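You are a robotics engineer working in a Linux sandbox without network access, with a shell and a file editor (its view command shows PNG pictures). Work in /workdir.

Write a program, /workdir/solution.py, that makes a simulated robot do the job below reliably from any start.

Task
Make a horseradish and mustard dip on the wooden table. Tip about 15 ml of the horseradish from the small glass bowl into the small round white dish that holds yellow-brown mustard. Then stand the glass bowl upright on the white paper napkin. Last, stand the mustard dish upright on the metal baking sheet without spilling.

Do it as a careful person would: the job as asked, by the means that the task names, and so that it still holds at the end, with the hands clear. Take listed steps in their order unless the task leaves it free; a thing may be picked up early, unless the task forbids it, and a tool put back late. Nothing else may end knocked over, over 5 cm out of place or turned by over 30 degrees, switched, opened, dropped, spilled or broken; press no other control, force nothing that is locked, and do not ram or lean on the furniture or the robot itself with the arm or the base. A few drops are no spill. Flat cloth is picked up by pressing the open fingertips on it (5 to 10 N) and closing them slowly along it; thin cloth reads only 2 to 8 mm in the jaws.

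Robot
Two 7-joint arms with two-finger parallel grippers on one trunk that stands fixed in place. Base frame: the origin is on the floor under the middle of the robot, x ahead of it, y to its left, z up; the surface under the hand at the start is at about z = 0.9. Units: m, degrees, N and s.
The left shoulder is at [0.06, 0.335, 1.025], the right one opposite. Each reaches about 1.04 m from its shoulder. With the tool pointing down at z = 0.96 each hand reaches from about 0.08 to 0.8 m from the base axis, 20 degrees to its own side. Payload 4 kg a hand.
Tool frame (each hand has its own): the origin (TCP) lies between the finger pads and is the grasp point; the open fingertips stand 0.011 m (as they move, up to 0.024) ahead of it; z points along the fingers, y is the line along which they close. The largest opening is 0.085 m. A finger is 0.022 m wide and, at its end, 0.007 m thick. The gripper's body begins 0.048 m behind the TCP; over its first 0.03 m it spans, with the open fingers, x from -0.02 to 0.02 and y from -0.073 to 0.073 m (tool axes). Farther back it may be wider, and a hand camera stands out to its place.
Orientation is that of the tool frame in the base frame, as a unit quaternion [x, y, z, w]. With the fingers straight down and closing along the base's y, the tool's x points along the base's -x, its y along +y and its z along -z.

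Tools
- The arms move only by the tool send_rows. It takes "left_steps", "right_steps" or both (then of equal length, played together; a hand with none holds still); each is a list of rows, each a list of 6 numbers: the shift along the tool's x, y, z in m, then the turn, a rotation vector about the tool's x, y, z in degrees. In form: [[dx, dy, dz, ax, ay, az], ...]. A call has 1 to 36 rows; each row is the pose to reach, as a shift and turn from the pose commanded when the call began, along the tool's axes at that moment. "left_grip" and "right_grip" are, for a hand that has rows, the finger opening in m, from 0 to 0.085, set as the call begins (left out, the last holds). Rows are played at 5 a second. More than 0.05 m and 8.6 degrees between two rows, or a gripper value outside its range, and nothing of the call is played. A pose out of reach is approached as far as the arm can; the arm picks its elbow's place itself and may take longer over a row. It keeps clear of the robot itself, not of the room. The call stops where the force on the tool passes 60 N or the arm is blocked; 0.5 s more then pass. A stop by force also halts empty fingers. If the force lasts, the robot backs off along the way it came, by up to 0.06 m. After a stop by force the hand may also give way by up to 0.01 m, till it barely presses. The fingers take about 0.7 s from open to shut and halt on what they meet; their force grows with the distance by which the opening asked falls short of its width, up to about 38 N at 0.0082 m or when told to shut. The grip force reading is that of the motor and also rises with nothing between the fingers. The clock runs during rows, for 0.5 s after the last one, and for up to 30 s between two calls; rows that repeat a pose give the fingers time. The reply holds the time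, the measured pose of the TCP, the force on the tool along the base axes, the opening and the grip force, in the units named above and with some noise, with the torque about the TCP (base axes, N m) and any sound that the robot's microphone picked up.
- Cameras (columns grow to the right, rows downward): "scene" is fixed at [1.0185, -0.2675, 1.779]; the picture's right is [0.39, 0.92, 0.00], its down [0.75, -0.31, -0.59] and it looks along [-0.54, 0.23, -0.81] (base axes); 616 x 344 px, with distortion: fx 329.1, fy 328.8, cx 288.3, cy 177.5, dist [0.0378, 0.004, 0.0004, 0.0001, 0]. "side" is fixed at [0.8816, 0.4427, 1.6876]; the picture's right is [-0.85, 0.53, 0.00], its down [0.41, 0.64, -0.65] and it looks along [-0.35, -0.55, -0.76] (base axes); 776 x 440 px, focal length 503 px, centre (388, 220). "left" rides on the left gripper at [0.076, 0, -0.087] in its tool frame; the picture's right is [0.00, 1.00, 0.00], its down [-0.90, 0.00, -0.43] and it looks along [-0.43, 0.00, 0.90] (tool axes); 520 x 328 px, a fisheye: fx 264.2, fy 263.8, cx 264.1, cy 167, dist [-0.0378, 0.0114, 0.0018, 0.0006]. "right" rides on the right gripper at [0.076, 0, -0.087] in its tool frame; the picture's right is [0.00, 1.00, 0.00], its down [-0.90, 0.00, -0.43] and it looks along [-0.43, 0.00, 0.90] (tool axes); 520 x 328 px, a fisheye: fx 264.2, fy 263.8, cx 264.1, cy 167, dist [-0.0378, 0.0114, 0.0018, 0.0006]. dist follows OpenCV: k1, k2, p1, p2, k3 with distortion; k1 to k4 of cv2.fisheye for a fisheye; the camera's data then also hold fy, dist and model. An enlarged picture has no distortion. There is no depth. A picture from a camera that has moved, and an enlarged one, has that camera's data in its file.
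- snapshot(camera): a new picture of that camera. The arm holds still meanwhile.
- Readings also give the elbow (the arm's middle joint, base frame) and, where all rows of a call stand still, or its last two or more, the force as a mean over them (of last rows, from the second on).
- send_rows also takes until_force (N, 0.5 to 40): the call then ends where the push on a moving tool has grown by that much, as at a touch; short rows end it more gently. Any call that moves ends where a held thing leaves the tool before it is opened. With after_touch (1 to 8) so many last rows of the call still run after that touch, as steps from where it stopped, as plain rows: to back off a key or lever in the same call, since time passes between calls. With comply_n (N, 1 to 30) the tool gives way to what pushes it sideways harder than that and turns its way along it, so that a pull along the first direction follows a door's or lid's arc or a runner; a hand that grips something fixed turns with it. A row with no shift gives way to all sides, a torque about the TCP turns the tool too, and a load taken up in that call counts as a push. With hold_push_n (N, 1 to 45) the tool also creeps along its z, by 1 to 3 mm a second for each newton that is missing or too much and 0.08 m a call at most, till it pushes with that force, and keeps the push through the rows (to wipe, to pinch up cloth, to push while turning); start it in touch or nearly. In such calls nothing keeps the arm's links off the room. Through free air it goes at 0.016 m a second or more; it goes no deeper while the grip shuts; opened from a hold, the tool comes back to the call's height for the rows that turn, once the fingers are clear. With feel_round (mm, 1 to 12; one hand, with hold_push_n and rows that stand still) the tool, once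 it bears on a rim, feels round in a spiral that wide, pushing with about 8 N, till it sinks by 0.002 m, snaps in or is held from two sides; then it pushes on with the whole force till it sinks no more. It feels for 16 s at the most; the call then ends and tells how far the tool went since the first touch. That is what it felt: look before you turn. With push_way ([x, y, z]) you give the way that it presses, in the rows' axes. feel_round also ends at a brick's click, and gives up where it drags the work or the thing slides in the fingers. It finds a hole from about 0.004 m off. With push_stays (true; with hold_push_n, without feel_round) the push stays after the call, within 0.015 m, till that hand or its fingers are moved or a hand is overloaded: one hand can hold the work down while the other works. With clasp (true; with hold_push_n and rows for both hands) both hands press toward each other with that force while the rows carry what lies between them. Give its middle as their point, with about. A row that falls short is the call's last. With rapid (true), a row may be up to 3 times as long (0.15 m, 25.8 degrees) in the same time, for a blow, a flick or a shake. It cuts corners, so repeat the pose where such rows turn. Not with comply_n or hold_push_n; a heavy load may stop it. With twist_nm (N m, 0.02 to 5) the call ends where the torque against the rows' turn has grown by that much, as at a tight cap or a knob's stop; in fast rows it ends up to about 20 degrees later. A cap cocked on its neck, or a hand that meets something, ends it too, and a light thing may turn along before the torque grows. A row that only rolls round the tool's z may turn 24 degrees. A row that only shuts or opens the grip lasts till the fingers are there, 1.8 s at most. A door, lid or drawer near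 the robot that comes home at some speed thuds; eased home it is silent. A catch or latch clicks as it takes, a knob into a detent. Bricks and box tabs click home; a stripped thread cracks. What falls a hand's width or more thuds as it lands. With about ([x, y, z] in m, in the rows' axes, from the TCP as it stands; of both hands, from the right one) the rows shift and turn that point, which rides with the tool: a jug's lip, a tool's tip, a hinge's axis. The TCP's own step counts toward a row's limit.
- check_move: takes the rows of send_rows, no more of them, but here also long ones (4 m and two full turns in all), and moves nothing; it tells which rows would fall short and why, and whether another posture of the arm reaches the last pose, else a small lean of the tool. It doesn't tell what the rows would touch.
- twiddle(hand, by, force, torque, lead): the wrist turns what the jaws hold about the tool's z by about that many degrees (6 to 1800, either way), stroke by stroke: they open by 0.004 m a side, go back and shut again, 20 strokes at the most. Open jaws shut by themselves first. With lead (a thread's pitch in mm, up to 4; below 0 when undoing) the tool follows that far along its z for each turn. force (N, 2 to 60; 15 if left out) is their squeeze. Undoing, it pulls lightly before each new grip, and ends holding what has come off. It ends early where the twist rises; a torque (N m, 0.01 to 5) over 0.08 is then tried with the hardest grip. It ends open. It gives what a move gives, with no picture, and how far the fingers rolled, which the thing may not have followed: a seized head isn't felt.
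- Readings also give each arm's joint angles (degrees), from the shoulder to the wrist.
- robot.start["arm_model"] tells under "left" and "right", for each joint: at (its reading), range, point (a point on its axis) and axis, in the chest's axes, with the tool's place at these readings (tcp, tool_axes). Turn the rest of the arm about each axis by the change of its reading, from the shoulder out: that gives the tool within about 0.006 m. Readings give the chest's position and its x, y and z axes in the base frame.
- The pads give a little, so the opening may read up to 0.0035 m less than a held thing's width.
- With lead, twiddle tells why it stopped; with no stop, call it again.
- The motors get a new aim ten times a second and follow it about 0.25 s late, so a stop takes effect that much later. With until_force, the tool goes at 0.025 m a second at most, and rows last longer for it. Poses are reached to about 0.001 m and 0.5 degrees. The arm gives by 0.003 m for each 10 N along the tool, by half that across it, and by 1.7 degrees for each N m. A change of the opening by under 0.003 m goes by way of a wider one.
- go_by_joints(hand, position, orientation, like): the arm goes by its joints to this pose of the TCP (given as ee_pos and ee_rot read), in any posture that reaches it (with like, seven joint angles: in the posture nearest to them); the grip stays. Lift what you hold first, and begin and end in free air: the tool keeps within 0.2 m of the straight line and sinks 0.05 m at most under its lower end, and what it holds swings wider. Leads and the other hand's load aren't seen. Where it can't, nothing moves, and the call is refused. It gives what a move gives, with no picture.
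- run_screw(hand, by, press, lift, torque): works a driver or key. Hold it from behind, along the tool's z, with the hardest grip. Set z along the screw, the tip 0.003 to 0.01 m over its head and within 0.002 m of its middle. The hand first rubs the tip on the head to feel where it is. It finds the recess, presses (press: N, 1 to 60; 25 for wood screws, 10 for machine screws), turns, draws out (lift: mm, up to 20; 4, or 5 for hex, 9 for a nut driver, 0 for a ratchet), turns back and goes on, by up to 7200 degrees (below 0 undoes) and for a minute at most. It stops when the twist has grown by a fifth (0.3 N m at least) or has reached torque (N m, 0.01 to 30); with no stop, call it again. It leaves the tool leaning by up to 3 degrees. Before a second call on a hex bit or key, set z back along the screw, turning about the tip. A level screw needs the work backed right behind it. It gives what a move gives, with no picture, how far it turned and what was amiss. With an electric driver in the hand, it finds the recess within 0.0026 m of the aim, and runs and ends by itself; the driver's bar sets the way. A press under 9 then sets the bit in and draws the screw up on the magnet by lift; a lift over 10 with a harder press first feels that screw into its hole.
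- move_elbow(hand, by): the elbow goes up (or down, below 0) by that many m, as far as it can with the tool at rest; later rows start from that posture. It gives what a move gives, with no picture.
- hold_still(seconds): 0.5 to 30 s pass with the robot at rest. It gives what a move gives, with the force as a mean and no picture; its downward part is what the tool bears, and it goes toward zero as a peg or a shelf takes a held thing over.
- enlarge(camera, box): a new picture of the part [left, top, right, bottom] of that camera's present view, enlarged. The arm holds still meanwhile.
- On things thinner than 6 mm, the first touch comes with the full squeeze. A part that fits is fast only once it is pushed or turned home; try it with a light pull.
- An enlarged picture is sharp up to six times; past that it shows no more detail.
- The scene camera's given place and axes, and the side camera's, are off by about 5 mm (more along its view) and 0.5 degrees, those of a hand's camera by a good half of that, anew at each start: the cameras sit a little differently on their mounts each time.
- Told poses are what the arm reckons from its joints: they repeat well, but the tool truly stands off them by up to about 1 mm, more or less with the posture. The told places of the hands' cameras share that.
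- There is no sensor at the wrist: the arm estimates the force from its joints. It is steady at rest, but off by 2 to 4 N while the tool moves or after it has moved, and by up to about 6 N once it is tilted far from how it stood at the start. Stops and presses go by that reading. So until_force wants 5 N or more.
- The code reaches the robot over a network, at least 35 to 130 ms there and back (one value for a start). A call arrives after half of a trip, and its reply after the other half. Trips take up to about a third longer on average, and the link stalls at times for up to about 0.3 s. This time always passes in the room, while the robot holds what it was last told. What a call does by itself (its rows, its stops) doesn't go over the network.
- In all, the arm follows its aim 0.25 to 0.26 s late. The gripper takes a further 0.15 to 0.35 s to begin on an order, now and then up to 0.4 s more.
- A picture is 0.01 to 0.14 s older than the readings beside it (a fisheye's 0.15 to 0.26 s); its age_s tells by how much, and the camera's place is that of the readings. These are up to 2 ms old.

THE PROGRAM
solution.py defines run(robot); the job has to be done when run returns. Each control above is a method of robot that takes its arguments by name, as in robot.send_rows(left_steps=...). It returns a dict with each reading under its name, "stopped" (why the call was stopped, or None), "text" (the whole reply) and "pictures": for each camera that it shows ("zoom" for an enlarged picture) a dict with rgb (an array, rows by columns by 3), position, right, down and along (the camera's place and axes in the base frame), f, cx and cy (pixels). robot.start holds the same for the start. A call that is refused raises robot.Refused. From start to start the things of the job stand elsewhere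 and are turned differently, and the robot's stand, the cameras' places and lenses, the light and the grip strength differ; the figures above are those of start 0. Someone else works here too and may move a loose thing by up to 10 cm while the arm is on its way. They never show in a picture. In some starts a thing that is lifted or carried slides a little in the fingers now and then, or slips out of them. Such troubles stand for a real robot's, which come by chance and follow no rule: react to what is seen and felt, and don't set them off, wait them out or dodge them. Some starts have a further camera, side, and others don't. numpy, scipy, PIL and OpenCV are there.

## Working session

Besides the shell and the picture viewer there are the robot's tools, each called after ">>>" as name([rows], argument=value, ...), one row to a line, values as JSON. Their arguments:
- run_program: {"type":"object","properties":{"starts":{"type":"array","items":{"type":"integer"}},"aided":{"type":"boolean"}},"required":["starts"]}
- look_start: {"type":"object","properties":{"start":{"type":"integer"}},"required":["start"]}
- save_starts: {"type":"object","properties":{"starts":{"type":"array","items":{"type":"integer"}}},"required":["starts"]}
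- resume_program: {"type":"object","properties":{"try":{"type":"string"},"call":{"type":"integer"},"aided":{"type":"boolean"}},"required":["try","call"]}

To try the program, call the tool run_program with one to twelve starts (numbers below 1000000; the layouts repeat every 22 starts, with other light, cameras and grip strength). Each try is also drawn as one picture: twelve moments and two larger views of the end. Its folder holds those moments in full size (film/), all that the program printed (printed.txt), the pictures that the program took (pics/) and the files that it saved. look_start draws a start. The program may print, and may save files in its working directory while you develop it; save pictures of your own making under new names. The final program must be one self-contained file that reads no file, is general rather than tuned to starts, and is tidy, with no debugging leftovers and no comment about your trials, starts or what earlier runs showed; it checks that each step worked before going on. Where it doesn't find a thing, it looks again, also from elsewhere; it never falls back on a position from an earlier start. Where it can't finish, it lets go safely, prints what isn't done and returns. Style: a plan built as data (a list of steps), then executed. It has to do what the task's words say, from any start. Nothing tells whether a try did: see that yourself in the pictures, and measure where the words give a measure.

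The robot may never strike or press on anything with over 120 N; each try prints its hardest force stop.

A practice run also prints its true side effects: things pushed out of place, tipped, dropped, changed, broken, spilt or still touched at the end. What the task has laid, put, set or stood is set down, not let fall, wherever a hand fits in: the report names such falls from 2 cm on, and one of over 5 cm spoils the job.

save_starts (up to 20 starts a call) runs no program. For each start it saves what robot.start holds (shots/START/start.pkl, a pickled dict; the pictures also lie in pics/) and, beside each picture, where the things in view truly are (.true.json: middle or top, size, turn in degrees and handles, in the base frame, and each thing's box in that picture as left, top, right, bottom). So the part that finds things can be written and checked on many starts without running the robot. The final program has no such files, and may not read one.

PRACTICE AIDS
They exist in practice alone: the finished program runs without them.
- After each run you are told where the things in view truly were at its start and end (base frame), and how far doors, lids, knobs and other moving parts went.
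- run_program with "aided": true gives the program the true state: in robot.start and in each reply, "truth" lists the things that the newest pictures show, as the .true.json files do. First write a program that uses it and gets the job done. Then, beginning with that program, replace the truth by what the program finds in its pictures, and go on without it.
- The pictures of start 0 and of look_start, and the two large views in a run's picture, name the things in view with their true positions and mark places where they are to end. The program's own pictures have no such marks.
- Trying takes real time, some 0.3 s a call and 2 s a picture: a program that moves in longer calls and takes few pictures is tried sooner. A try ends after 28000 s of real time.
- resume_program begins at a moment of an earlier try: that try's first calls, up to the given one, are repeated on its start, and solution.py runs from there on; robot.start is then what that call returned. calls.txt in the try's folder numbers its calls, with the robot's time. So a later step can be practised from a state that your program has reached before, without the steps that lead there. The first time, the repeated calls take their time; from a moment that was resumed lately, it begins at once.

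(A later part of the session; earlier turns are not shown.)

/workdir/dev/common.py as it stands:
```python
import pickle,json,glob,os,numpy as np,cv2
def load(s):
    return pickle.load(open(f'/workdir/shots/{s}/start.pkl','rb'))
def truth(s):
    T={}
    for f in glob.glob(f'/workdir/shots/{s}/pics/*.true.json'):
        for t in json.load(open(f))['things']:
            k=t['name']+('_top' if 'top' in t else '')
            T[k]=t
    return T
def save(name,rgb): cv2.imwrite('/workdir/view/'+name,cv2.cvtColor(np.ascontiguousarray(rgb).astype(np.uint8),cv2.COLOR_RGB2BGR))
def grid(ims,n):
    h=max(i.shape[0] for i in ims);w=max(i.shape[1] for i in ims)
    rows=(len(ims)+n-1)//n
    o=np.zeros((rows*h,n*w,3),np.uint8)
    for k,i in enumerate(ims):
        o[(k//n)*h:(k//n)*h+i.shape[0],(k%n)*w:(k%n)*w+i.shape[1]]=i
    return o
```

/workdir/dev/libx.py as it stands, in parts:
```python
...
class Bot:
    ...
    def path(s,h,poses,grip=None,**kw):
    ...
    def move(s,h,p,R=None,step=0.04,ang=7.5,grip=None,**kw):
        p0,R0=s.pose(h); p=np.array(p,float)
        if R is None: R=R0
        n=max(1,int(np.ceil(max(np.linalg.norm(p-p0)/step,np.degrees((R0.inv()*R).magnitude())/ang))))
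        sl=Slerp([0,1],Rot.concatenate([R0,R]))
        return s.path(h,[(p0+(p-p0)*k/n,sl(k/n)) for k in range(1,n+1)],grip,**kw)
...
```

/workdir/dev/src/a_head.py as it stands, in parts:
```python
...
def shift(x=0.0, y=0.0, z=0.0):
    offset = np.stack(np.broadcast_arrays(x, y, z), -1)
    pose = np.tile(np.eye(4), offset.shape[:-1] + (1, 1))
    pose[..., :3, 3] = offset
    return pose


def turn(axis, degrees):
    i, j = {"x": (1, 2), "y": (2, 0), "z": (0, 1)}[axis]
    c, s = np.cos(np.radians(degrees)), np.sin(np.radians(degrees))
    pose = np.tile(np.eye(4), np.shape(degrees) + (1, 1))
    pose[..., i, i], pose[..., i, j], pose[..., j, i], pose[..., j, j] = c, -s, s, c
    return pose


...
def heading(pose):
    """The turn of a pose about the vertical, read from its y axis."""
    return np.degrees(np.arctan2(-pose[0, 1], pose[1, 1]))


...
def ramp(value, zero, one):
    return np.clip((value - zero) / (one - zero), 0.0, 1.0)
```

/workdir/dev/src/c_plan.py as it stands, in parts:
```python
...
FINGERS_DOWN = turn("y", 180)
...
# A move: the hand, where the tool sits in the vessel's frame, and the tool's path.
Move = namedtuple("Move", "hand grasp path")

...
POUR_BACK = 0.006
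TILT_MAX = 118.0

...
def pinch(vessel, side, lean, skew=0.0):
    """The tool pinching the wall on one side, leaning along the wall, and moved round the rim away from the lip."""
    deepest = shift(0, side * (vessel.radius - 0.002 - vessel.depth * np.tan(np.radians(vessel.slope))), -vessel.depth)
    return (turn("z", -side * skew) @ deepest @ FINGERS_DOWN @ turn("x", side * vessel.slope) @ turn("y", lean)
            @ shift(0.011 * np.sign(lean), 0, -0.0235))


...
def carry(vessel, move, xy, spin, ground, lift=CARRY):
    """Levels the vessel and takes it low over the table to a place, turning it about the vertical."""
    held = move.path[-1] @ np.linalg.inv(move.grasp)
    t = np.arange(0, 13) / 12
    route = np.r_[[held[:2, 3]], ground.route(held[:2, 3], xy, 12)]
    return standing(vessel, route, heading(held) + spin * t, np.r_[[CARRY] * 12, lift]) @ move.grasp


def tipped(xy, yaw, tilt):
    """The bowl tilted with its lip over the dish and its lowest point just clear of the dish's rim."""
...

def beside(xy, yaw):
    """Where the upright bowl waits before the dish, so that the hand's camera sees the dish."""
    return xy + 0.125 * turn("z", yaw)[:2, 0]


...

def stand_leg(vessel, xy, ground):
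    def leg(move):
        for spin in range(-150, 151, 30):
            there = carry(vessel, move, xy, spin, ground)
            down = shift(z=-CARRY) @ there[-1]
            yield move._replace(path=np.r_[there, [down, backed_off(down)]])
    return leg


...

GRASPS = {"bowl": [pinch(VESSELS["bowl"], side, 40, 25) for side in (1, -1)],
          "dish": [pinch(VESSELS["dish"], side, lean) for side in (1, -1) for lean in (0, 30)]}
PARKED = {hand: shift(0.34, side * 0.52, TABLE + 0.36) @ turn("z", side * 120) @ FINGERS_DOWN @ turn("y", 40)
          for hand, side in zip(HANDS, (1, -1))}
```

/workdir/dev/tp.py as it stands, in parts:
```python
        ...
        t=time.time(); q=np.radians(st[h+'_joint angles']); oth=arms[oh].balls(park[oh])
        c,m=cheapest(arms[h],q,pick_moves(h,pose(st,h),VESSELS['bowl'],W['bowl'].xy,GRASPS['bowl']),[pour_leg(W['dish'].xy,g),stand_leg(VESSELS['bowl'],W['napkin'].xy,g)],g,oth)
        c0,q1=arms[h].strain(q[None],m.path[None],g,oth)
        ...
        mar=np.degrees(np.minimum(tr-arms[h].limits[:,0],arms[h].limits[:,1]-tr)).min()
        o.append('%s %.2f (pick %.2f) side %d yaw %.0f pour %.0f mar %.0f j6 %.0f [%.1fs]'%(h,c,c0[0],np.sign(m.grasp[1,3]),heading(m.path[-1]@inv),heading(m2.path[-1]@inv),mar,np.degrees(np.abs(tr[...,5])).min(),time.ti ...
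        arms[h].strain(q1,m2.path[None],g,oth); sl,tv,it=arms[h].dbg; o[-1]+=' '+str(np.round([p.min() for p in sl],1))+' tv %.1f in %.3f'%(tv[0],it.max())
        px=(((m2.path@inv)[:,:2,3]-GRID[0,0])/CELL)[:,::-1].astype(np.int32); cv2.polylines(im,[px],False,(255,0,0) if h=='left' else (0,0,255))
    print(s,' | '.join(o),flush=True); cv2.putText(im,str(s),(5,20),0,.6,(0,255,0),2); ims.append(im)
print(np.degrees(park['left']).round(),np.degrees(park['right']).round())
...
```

```bash
cd /workdir/dev; python - <<'E'
s=open('src/c_plan.py').read()
a=s.index("def beside("); b=s.index("def stand_leg")
s=s[:a]+'''def tilting(xy, way, tilt):
    """The bowl's poses on its way to the dish; it comes in from aside, and round, before the paste starts to move."""
    rest = ramp(np.asarray(tilt, float), TILT_LOOK, 30.0)
    return tipped(xy + rest[..., None] * way.aside, way.yaw - way.swing * ramp(tilt, TILT_LOOK, 0.0), tilt)


def pour_leg(xy, ground, shoulder):
    inward = (shoulder - xy) / np.linalg.norm(shoulder - xy)

    def leg(move):
        yaw = heading(move.path[-1] @ np.linalg.inv(move.grasp))
        for spin, aside in itertools.product(range(-180, 181, 30), (0.0, 0.08, 0.16, 0.24)):
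            start = tilting(xy, Way(aside * inward, yaw + spin, 0), 0.0)
            there = carry(VESSELS["bowl"], move, start[:2, 3], spin, ground)
            for swing in (-60, 0, 60):
                way = Way(aside * inward, yaw + spin + swing, swing)
                tilts = tilting(xy, way, np.r_[0:109:18, 90:-1:-18]) @ move.grasp
                yield move._replace(path=np.r_[there, tilts], way=way)
    return leg


'''+s[b:]
s=s.replace('''Move = namedtuple("Move", "hand grasp path")''','''Move = namedtuple("Move", "hand grasp path way", defaults=[None])
Way = namedtuple("Way", "aside yaw swing")''')
s=s.replace("TILT_MAX =","TILT_LOOK = 72.0\nTILT_MAX =")
s=s.replace("pinch(VESSELS[\"bowl\"], side, 40, 25)","pinch(VESSELS[\"bowl\"], side, 40, SKEW)")
s=s.replace("GRASPS = {","SKEW = float(__import__('os').environ.get('SKEW',25))\nGRASPS = {")
s=s.replace('''shift(0.34, side * 0.52, TABLE + 0.36) @ turn("z", side * 120) @ FINGERS_DOWN @ turn("y", 40)''','''shift(0.30, side * 0.56, TABLE + 0.30) @ turn("z", side * 120) @ FINGERS_DOWN @ turn("y", 25)''')
open('src/c_plan.py','w').write(s)
s=open('tp.py').read()
s=s.replace("pour_leg(W['dish'].xy,g)","pour_leg(W['dish'].xy,g,arms[h].points[1,:2])")
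s=s.replace("pour %.0f mar","pour %.0f sw %d as %.2f mar").replace("heading(m2.path[-1]@inv),mar","m2.way.yaw,m2.way.swing,np.linalg.norm(m2.way.aside),mar")
s=s.replace("print(s,' | '.join(o),flush=True)","print(s,sorted(o,key=lambda x:float(x.split()[1]))[0],'|',max(float(x.split()[1]) for x in o),flush=True)")
open('tp.py','w').write(s)
E
export OMP_NUM_THREADS=1; (SKEW=25 python tp.py 'range(0,22)' a > /tmp/o1 & SKEW=0 python tp.py 'range(0,22)' b > /tmp/o2; wait); cat /tmp/o1 /tmp/o2
```

```text
0 right 0.82 (pick 0.29) side -1 yaw 175 pour 145 sw 0 as 0.00 mar 32 j6 42 [4.1s] [1.4 1.3 0.7 0.8 1.4 2. ] tv 14.9 in 0.000 | 1.99
1 left 1.41 (pick 1.04) side 1 yaw 125 pour 35 sw -60 as 0.24 mar 27 j6 57 [3.7s] [1.1 2.1 1.3 1.  2.3 2. ] tv 16.4 in 0.000 | 2.18
2 right 3.44 (pick 1.44) side 1 yaw -95 pour -65 sw -60 as 0.16 mar 17 j6 31 [3.9s] [0.4 0.8 2.  0.4 0.7 1.9] tv 22.7 in 0.026 | 3.55
3 left 0.71 (pick 0.31) side 1 yaw -135 pour -105 sw 0 as 0.00 mar 31 j6 58 [4.0s] [1.4 2.2 1.5 1.  2.2 2. ] tv 16.7 in 0.000 | 3.09
4 left 0.73 (pick 0.38) side 1 yaw 65 pour 35 sw -60 as 0.16 mar 23 j6 72 [4.1s] [0.9 2.9 1.8 2.4 3.9 2. ] tv 14.7 in 0.000 | 2.75
5 left 0.56 (pick 0.21) side 1 yaw 105 pour 45 sw -60 as 0.08 mar 23 j6 49 [4.0s] [0.9 1.7 1.8 2.4 3.  2. ] tv 14.2 in 0.000 | 0.68
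6 left 0.80 (pick 0.38) side -1 yaw 75 pour 45 sw 0 as 0.08 mar 29 j6 40 [4.0s] [1.3 1.3 2.4 1.6 2.7 2. ] tv 18.2 in 0.000 | 0.85
7 left 1.35 (pick 0.95) side 1 yaw -75 pour -135 sw 0 as 0.08 mar 30 j6 66 [3.8s] [1.3 2.6 0.8 1.4 1.5 2. ] tv 13.7 in 0.000 | 1.75
8 left 0.72 (pick 0.37) side 1 yaw 105 pour 45 sw -60 as 0.16 mar 25 j6 44 [3.9s] [1.  1.5 1.3 1.5 3.  2. ] tv 15.0 in 0.000 | 2.02
9 left 0.57 (pick 0.23) side 1 yaw 125 pour 35 sw -60 as 0.16 mar 25 j6 54 [3.8s] [1.  1.9 1.9 2.5 2.9 2. ] tv 14.5 in 0.000 | 2.26
10 left 1.57 (pick 0.29) side 1 yaw -115 pour -115 sw 0 as 0.00 mar 24 j6 55 [3.9s] [0.9 2.  2.  1.7 1.4 2. ] tv 15.9 in 0.025 | 4.39
11 left 2.20 (pick 1.84) side 1 yaw -95 pour -95 sw 0 as 0.00 mar 22 j6 52 [3.9s] [0.8 1.8 1.8 1.7 4.1 2. ] tv 14.4 in 0.000 | 4.86
12 left 1.02 (pick 0.28) side 1 yaw 105 pour 15 sw -60 as 0.24 mar 17 j6 41 [4.0s] [0.4 1.3 1.  1.1 3.3 1.8] tv 19.0 in 0.000 | 3.65
13 left 1.27 (pick 0.58) side 1 yaw 145 pour 25 sw -60 as 0.24 mar 18 j6 45 [3.6s] [0.6 1.5 1.6 4.1 3.3 2. ] tv 15.9 in 0.007 | 2.41
14 left 1.21 (pick 0.39) side 1 yaw -135 pour -75 sw 60 as 0.24 mar 30 j6 24 [3.9s] [1.3 0.4 1.4 0.8 2.5 1.9] tv 17.5 in 0.000 | 3.1
15 left 0.70 (pick 0.33) side 1 yaw -95 pour -95 sw 60 as 0.00 mar 37 j6 34 [4.1s] [1.8 1.  0.9 1.8 2.7 2. ] tv 14.7 in 0.000 | 1.85
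16 left 3.01 (pick 1.92) side 1 yaw -75 pour -105 sw 0 as 0.16 mar 18 j6 35 [4.1s] [0.5 1.  1.5 1.2 1.2 2. ] tv 17.2 in 0.007 | 4.57
17 left 1.45 (pick 0.26) side 1 yaw 105 pour 15 sw -60 as 0.24 mar 17 j6 62 [4.1s] [0.5 2.4 1.  0.3 1.7 1.9] tv 17.2 in 0.000 | 12.5
18 right 1.64 (pick 0.87) side 1 yaw -55 pour -55 sw 0 as 0.16 mar 23 j6 49 [4.1s] [0.9 1.7 0.8 3.2 2.6 2. ] tv 15.0 in 0.009 | 2.15
19 left 1.32 (pick 1.02) side 1 yaw -115 pour -115 sw 0 as 0.16 mar 31 j6 66 [4.1s] [1.4 2.5 1.2 1.4 2.3 2. ] tv 12.9 in 0.000 | 1.74
20 left 1.14 (pick 0.78) side 1 yaw -95 pour -125 sw 0 as 0.16 mar 31 j6 63 [4.2s] [1.4 2.4 0.9 1.2 1.6 2. ] tv 14.1 in 0.000 | 2.2
21 left 1.61 (pick 0.42) side -1 yaw 95 pour 5 sw -60 as 0.24 mar 31 j6 32 [3.7s] [1.4 0.9 2.3 1.9 3.2 1.5] tv 19.0 in 0.048 | 1.96
[-88.  13. -34.  71. -16. 108. 111.] [-25.  12.  51.  74. -29. 115. 128.]
0 right 1.20 (pick 0.29) side -1 yaw 160 pour 130 sw 0 as 0.08 mar 19 j6 73 [4.2s] [0.6 2.9 1.1 1.6 1.3 2. ] tv 12.9 in 0.008 | 2.04
1 right 1.49 (pick 0.52) side -1 yaw -180 pour -30 sw 60 as 0.00 mar 27 j6 22 [3.7s] [1.1 0.3 1.3 2.8 2.9 2. ] tv 21.6 in 0.000 | 2.0
2 left 3.02 (pick 0.62) side 1 yaw -120 pour -120 sw 0 as 0.24 mar 15 j6 68 [3.8s] [0.3 2.7 1.1 0.9 0.7 2. ] tv 15.5 in 0.028 | 3.94
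3 left 0.75 (pick 0.31) side 1 yaw -160 pour -70 sw 60 as 0.00 mar 23 j6 61 [4.1s] [0.9 2.3 1.5 0.9 2.  2. ] tv 17.1 in 0.000 | 4.45
4 left 0.75 (pick 0.38) side 1 yaw 40 pour 40 sw -60 as 0.08 mar 36 j6 47 [4.1s] [1.7 1.6 2.  1.5 3.8 2. ] tv 16.6 in 0.000 | 1.96
5 left 0.57 (pick 0.21) side 1 yaw 80 pour 50 sw 0 as 0.08 mar 30 j6 49 [3.9s] [1.3 1.7 2.1 1.8 2.8 2. ] tv 15.9 in 0.000 | 0.72
6 left 0.74 (pick 0.38) side -1 yaw 100 pour 40 sw -60 as 0.00 mar 30 j6 40 [3.8s] [1.3 1.3 2.3 1.8 2.5 2. ] tv 15.6 in 0.000 | 1.96
7 left 1.29 (pick 0.95) side 1 yaw -100 pour -100 sw 60 as 0.08 mar 28 j6 65 [3.7s] [1.2 2.5 1.2 1.1 1.6 2. ] tv 13.4 in 0.000 | 2.35
8 left 0.77 (pick 0.45) side 1 yaw 60 pour 60 sw 0 as 0.08 mar 28 j6 63 [3.9s] [1.2 2.4 1.2 0.9 2.7 2. ] tv 13.8 in 0.000 | 1.31
9 left 0.59 (pick 0.23) side 1 yaw 100 pour 40 sw -60 as 0.00 mar 36 j6 40 [3.9s] [1.7 1.3 2.2 1.5 3.  2. ] tv 16.2 in 0.000 | 1.35
10 left 1.58 (pick 0.27) side 1 yaw -160 pour -100 sw 60 as 0.00 mar 31 j6 61 [3.7s] [1.4 2.3 1.6 0.9 1.6 2. ] tv 14.0 in 0.028 | 5.52
11 left 2.18 (pick 1.84) side 1 yaw -120 pour -60 sw 60 as 0.08 mar 30 j6 52 [3.9s] [1.3 1.8 2.1 1.5 4.1 2. ] tv 14.1 in 0.000 | 3.5
12 left 0.74 (pick 0.36) side 1 yaw 100 pour 40 sw -60 as 0.08 mar 32 j6 33 [3.9s] [1.5 0.9 0.9 1.2 2.9 2. ] tv 16.6 in 0.000 | 2.1
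13 left 0.94 (pick 0.58) side 1 yaw 120 pour 30 sw -60 as 0.08 mar 33 j6 39 [3.6s] [1.5 1.2 2.  3.6 3.6 2. ] tv 15.5 in 0.000 | 2.31
14 left 0.98 (pick 0.24) side 1 yaw 60 pour 30 sw -60 as 0.24 mar 31 j6 44 [4.0s] [1.4 1.5 1.2 0.4 2.5 2. ] tv 16.0 in 0.000 | 4.46
15 left 0.89 (pick 0.33) side 1 yaw -120 pour -90 sw 60 as 0.08 mar 27 j6 55 [4.2s] [1.2 2.  1.1 1.7 2.1 2. ] tv 13.3 in 0.007 | 2.97
16 left 2.67 (pick 1.23) side 1 yaw -120 pour -90 sw 60 as 0.08 mar 17 j6 34 [4.1s] [0.5 1.  0.5 0.9 1.1 2. ] tv 13.8 in 0.013 | 4.31
17 left 0.96 (pick 0.18) side 1 yaw 100 pour 40 sw 0 as 0.24 mar 30 j6 42 [4.1s] [1.3 1.4 0.8 0.5 1.4 2. ] tv 15.9 in 0.008 | 11.09
18 right 1.13 (pick 0.70) side -1 yaw -40 pour -40 sw 60 as 0.08 mar 43 j6 39 [4.0s] [2.2 1.2 2.  2.8 2.  2. ] tv 16.6 in 0.000 | 2.17
19 right 1.15 (pick 0.33) side -1 yaw -60 pour -30 sw 60 as 0.00 mar 39 j6 35 [3.8s] [2.  1.  2.3 1.9 2.1 2. ] tv 15.1 in 0.014 | 1.34
20 left 1.12 (pick 0.78) side 1 yaw -120 pour -90 sw 60 as 0.08 mar 25 j6 55 [4.1s] [1.  2.  1.2 2.  1.6 2. ] tv 13.5 in 0.000 | 2.33
21 left 1.56 (pick 0.40) side -1 yaw 140 pour -10 sw -60 as 0.24 mar 18 j6 45 [3.8s] [0.5 1.5 1.6 2.5 3.  1.9] tv 19.6 in 0.021 | 2.22
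[-88.  13. -34.  71. -16. 108. 111.] [-25.  12.  51.  74. -29. 115. 128.]
```

View /workdir/view/ga.png

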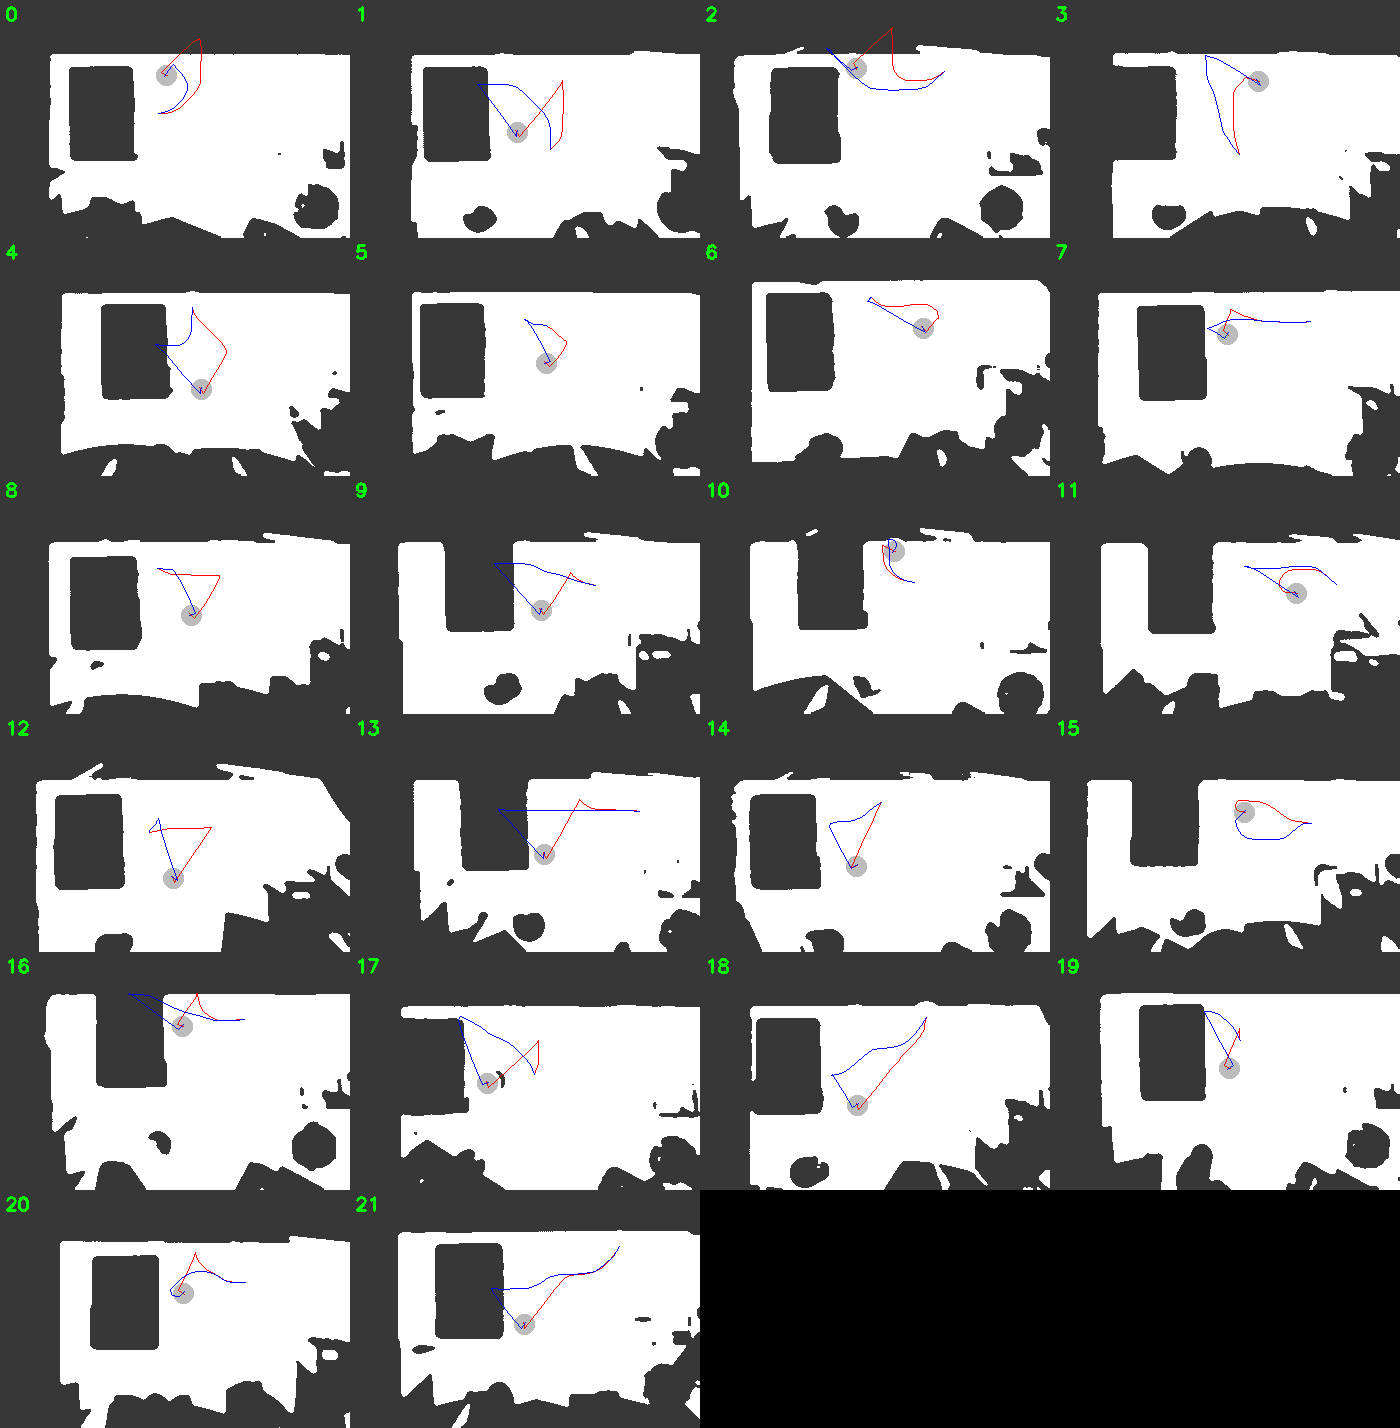

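```bash
cd /workdir/dev; python - <<'E'
from common import *
R='/workdir/runs/'
L=[('009_start22/pics/009_left.png',(250,120,430,300)),('009_start22/pics/033_left.png',(250,120,430,300)),('009_start22/pics/061_left.png',(250,120,430,300)),
('007_start0/pics/136_left.png',(240,120,420,300)),('005_start0/pics/082_left.png',(240,20,420,200)),('005_start0/pics/086_left.png',(170,20,350,200))]
ims=[cv2.resize(cv2.imread(R+f)[b[1]:b[3],b[0]:b[2],::-1],None,fx=3.4,fy=3.4,interpolation=cv2.INTER_CUBIC) for f,b in L]
save('g.png',grid(ims,3))
E
```

```text
(no output)
```

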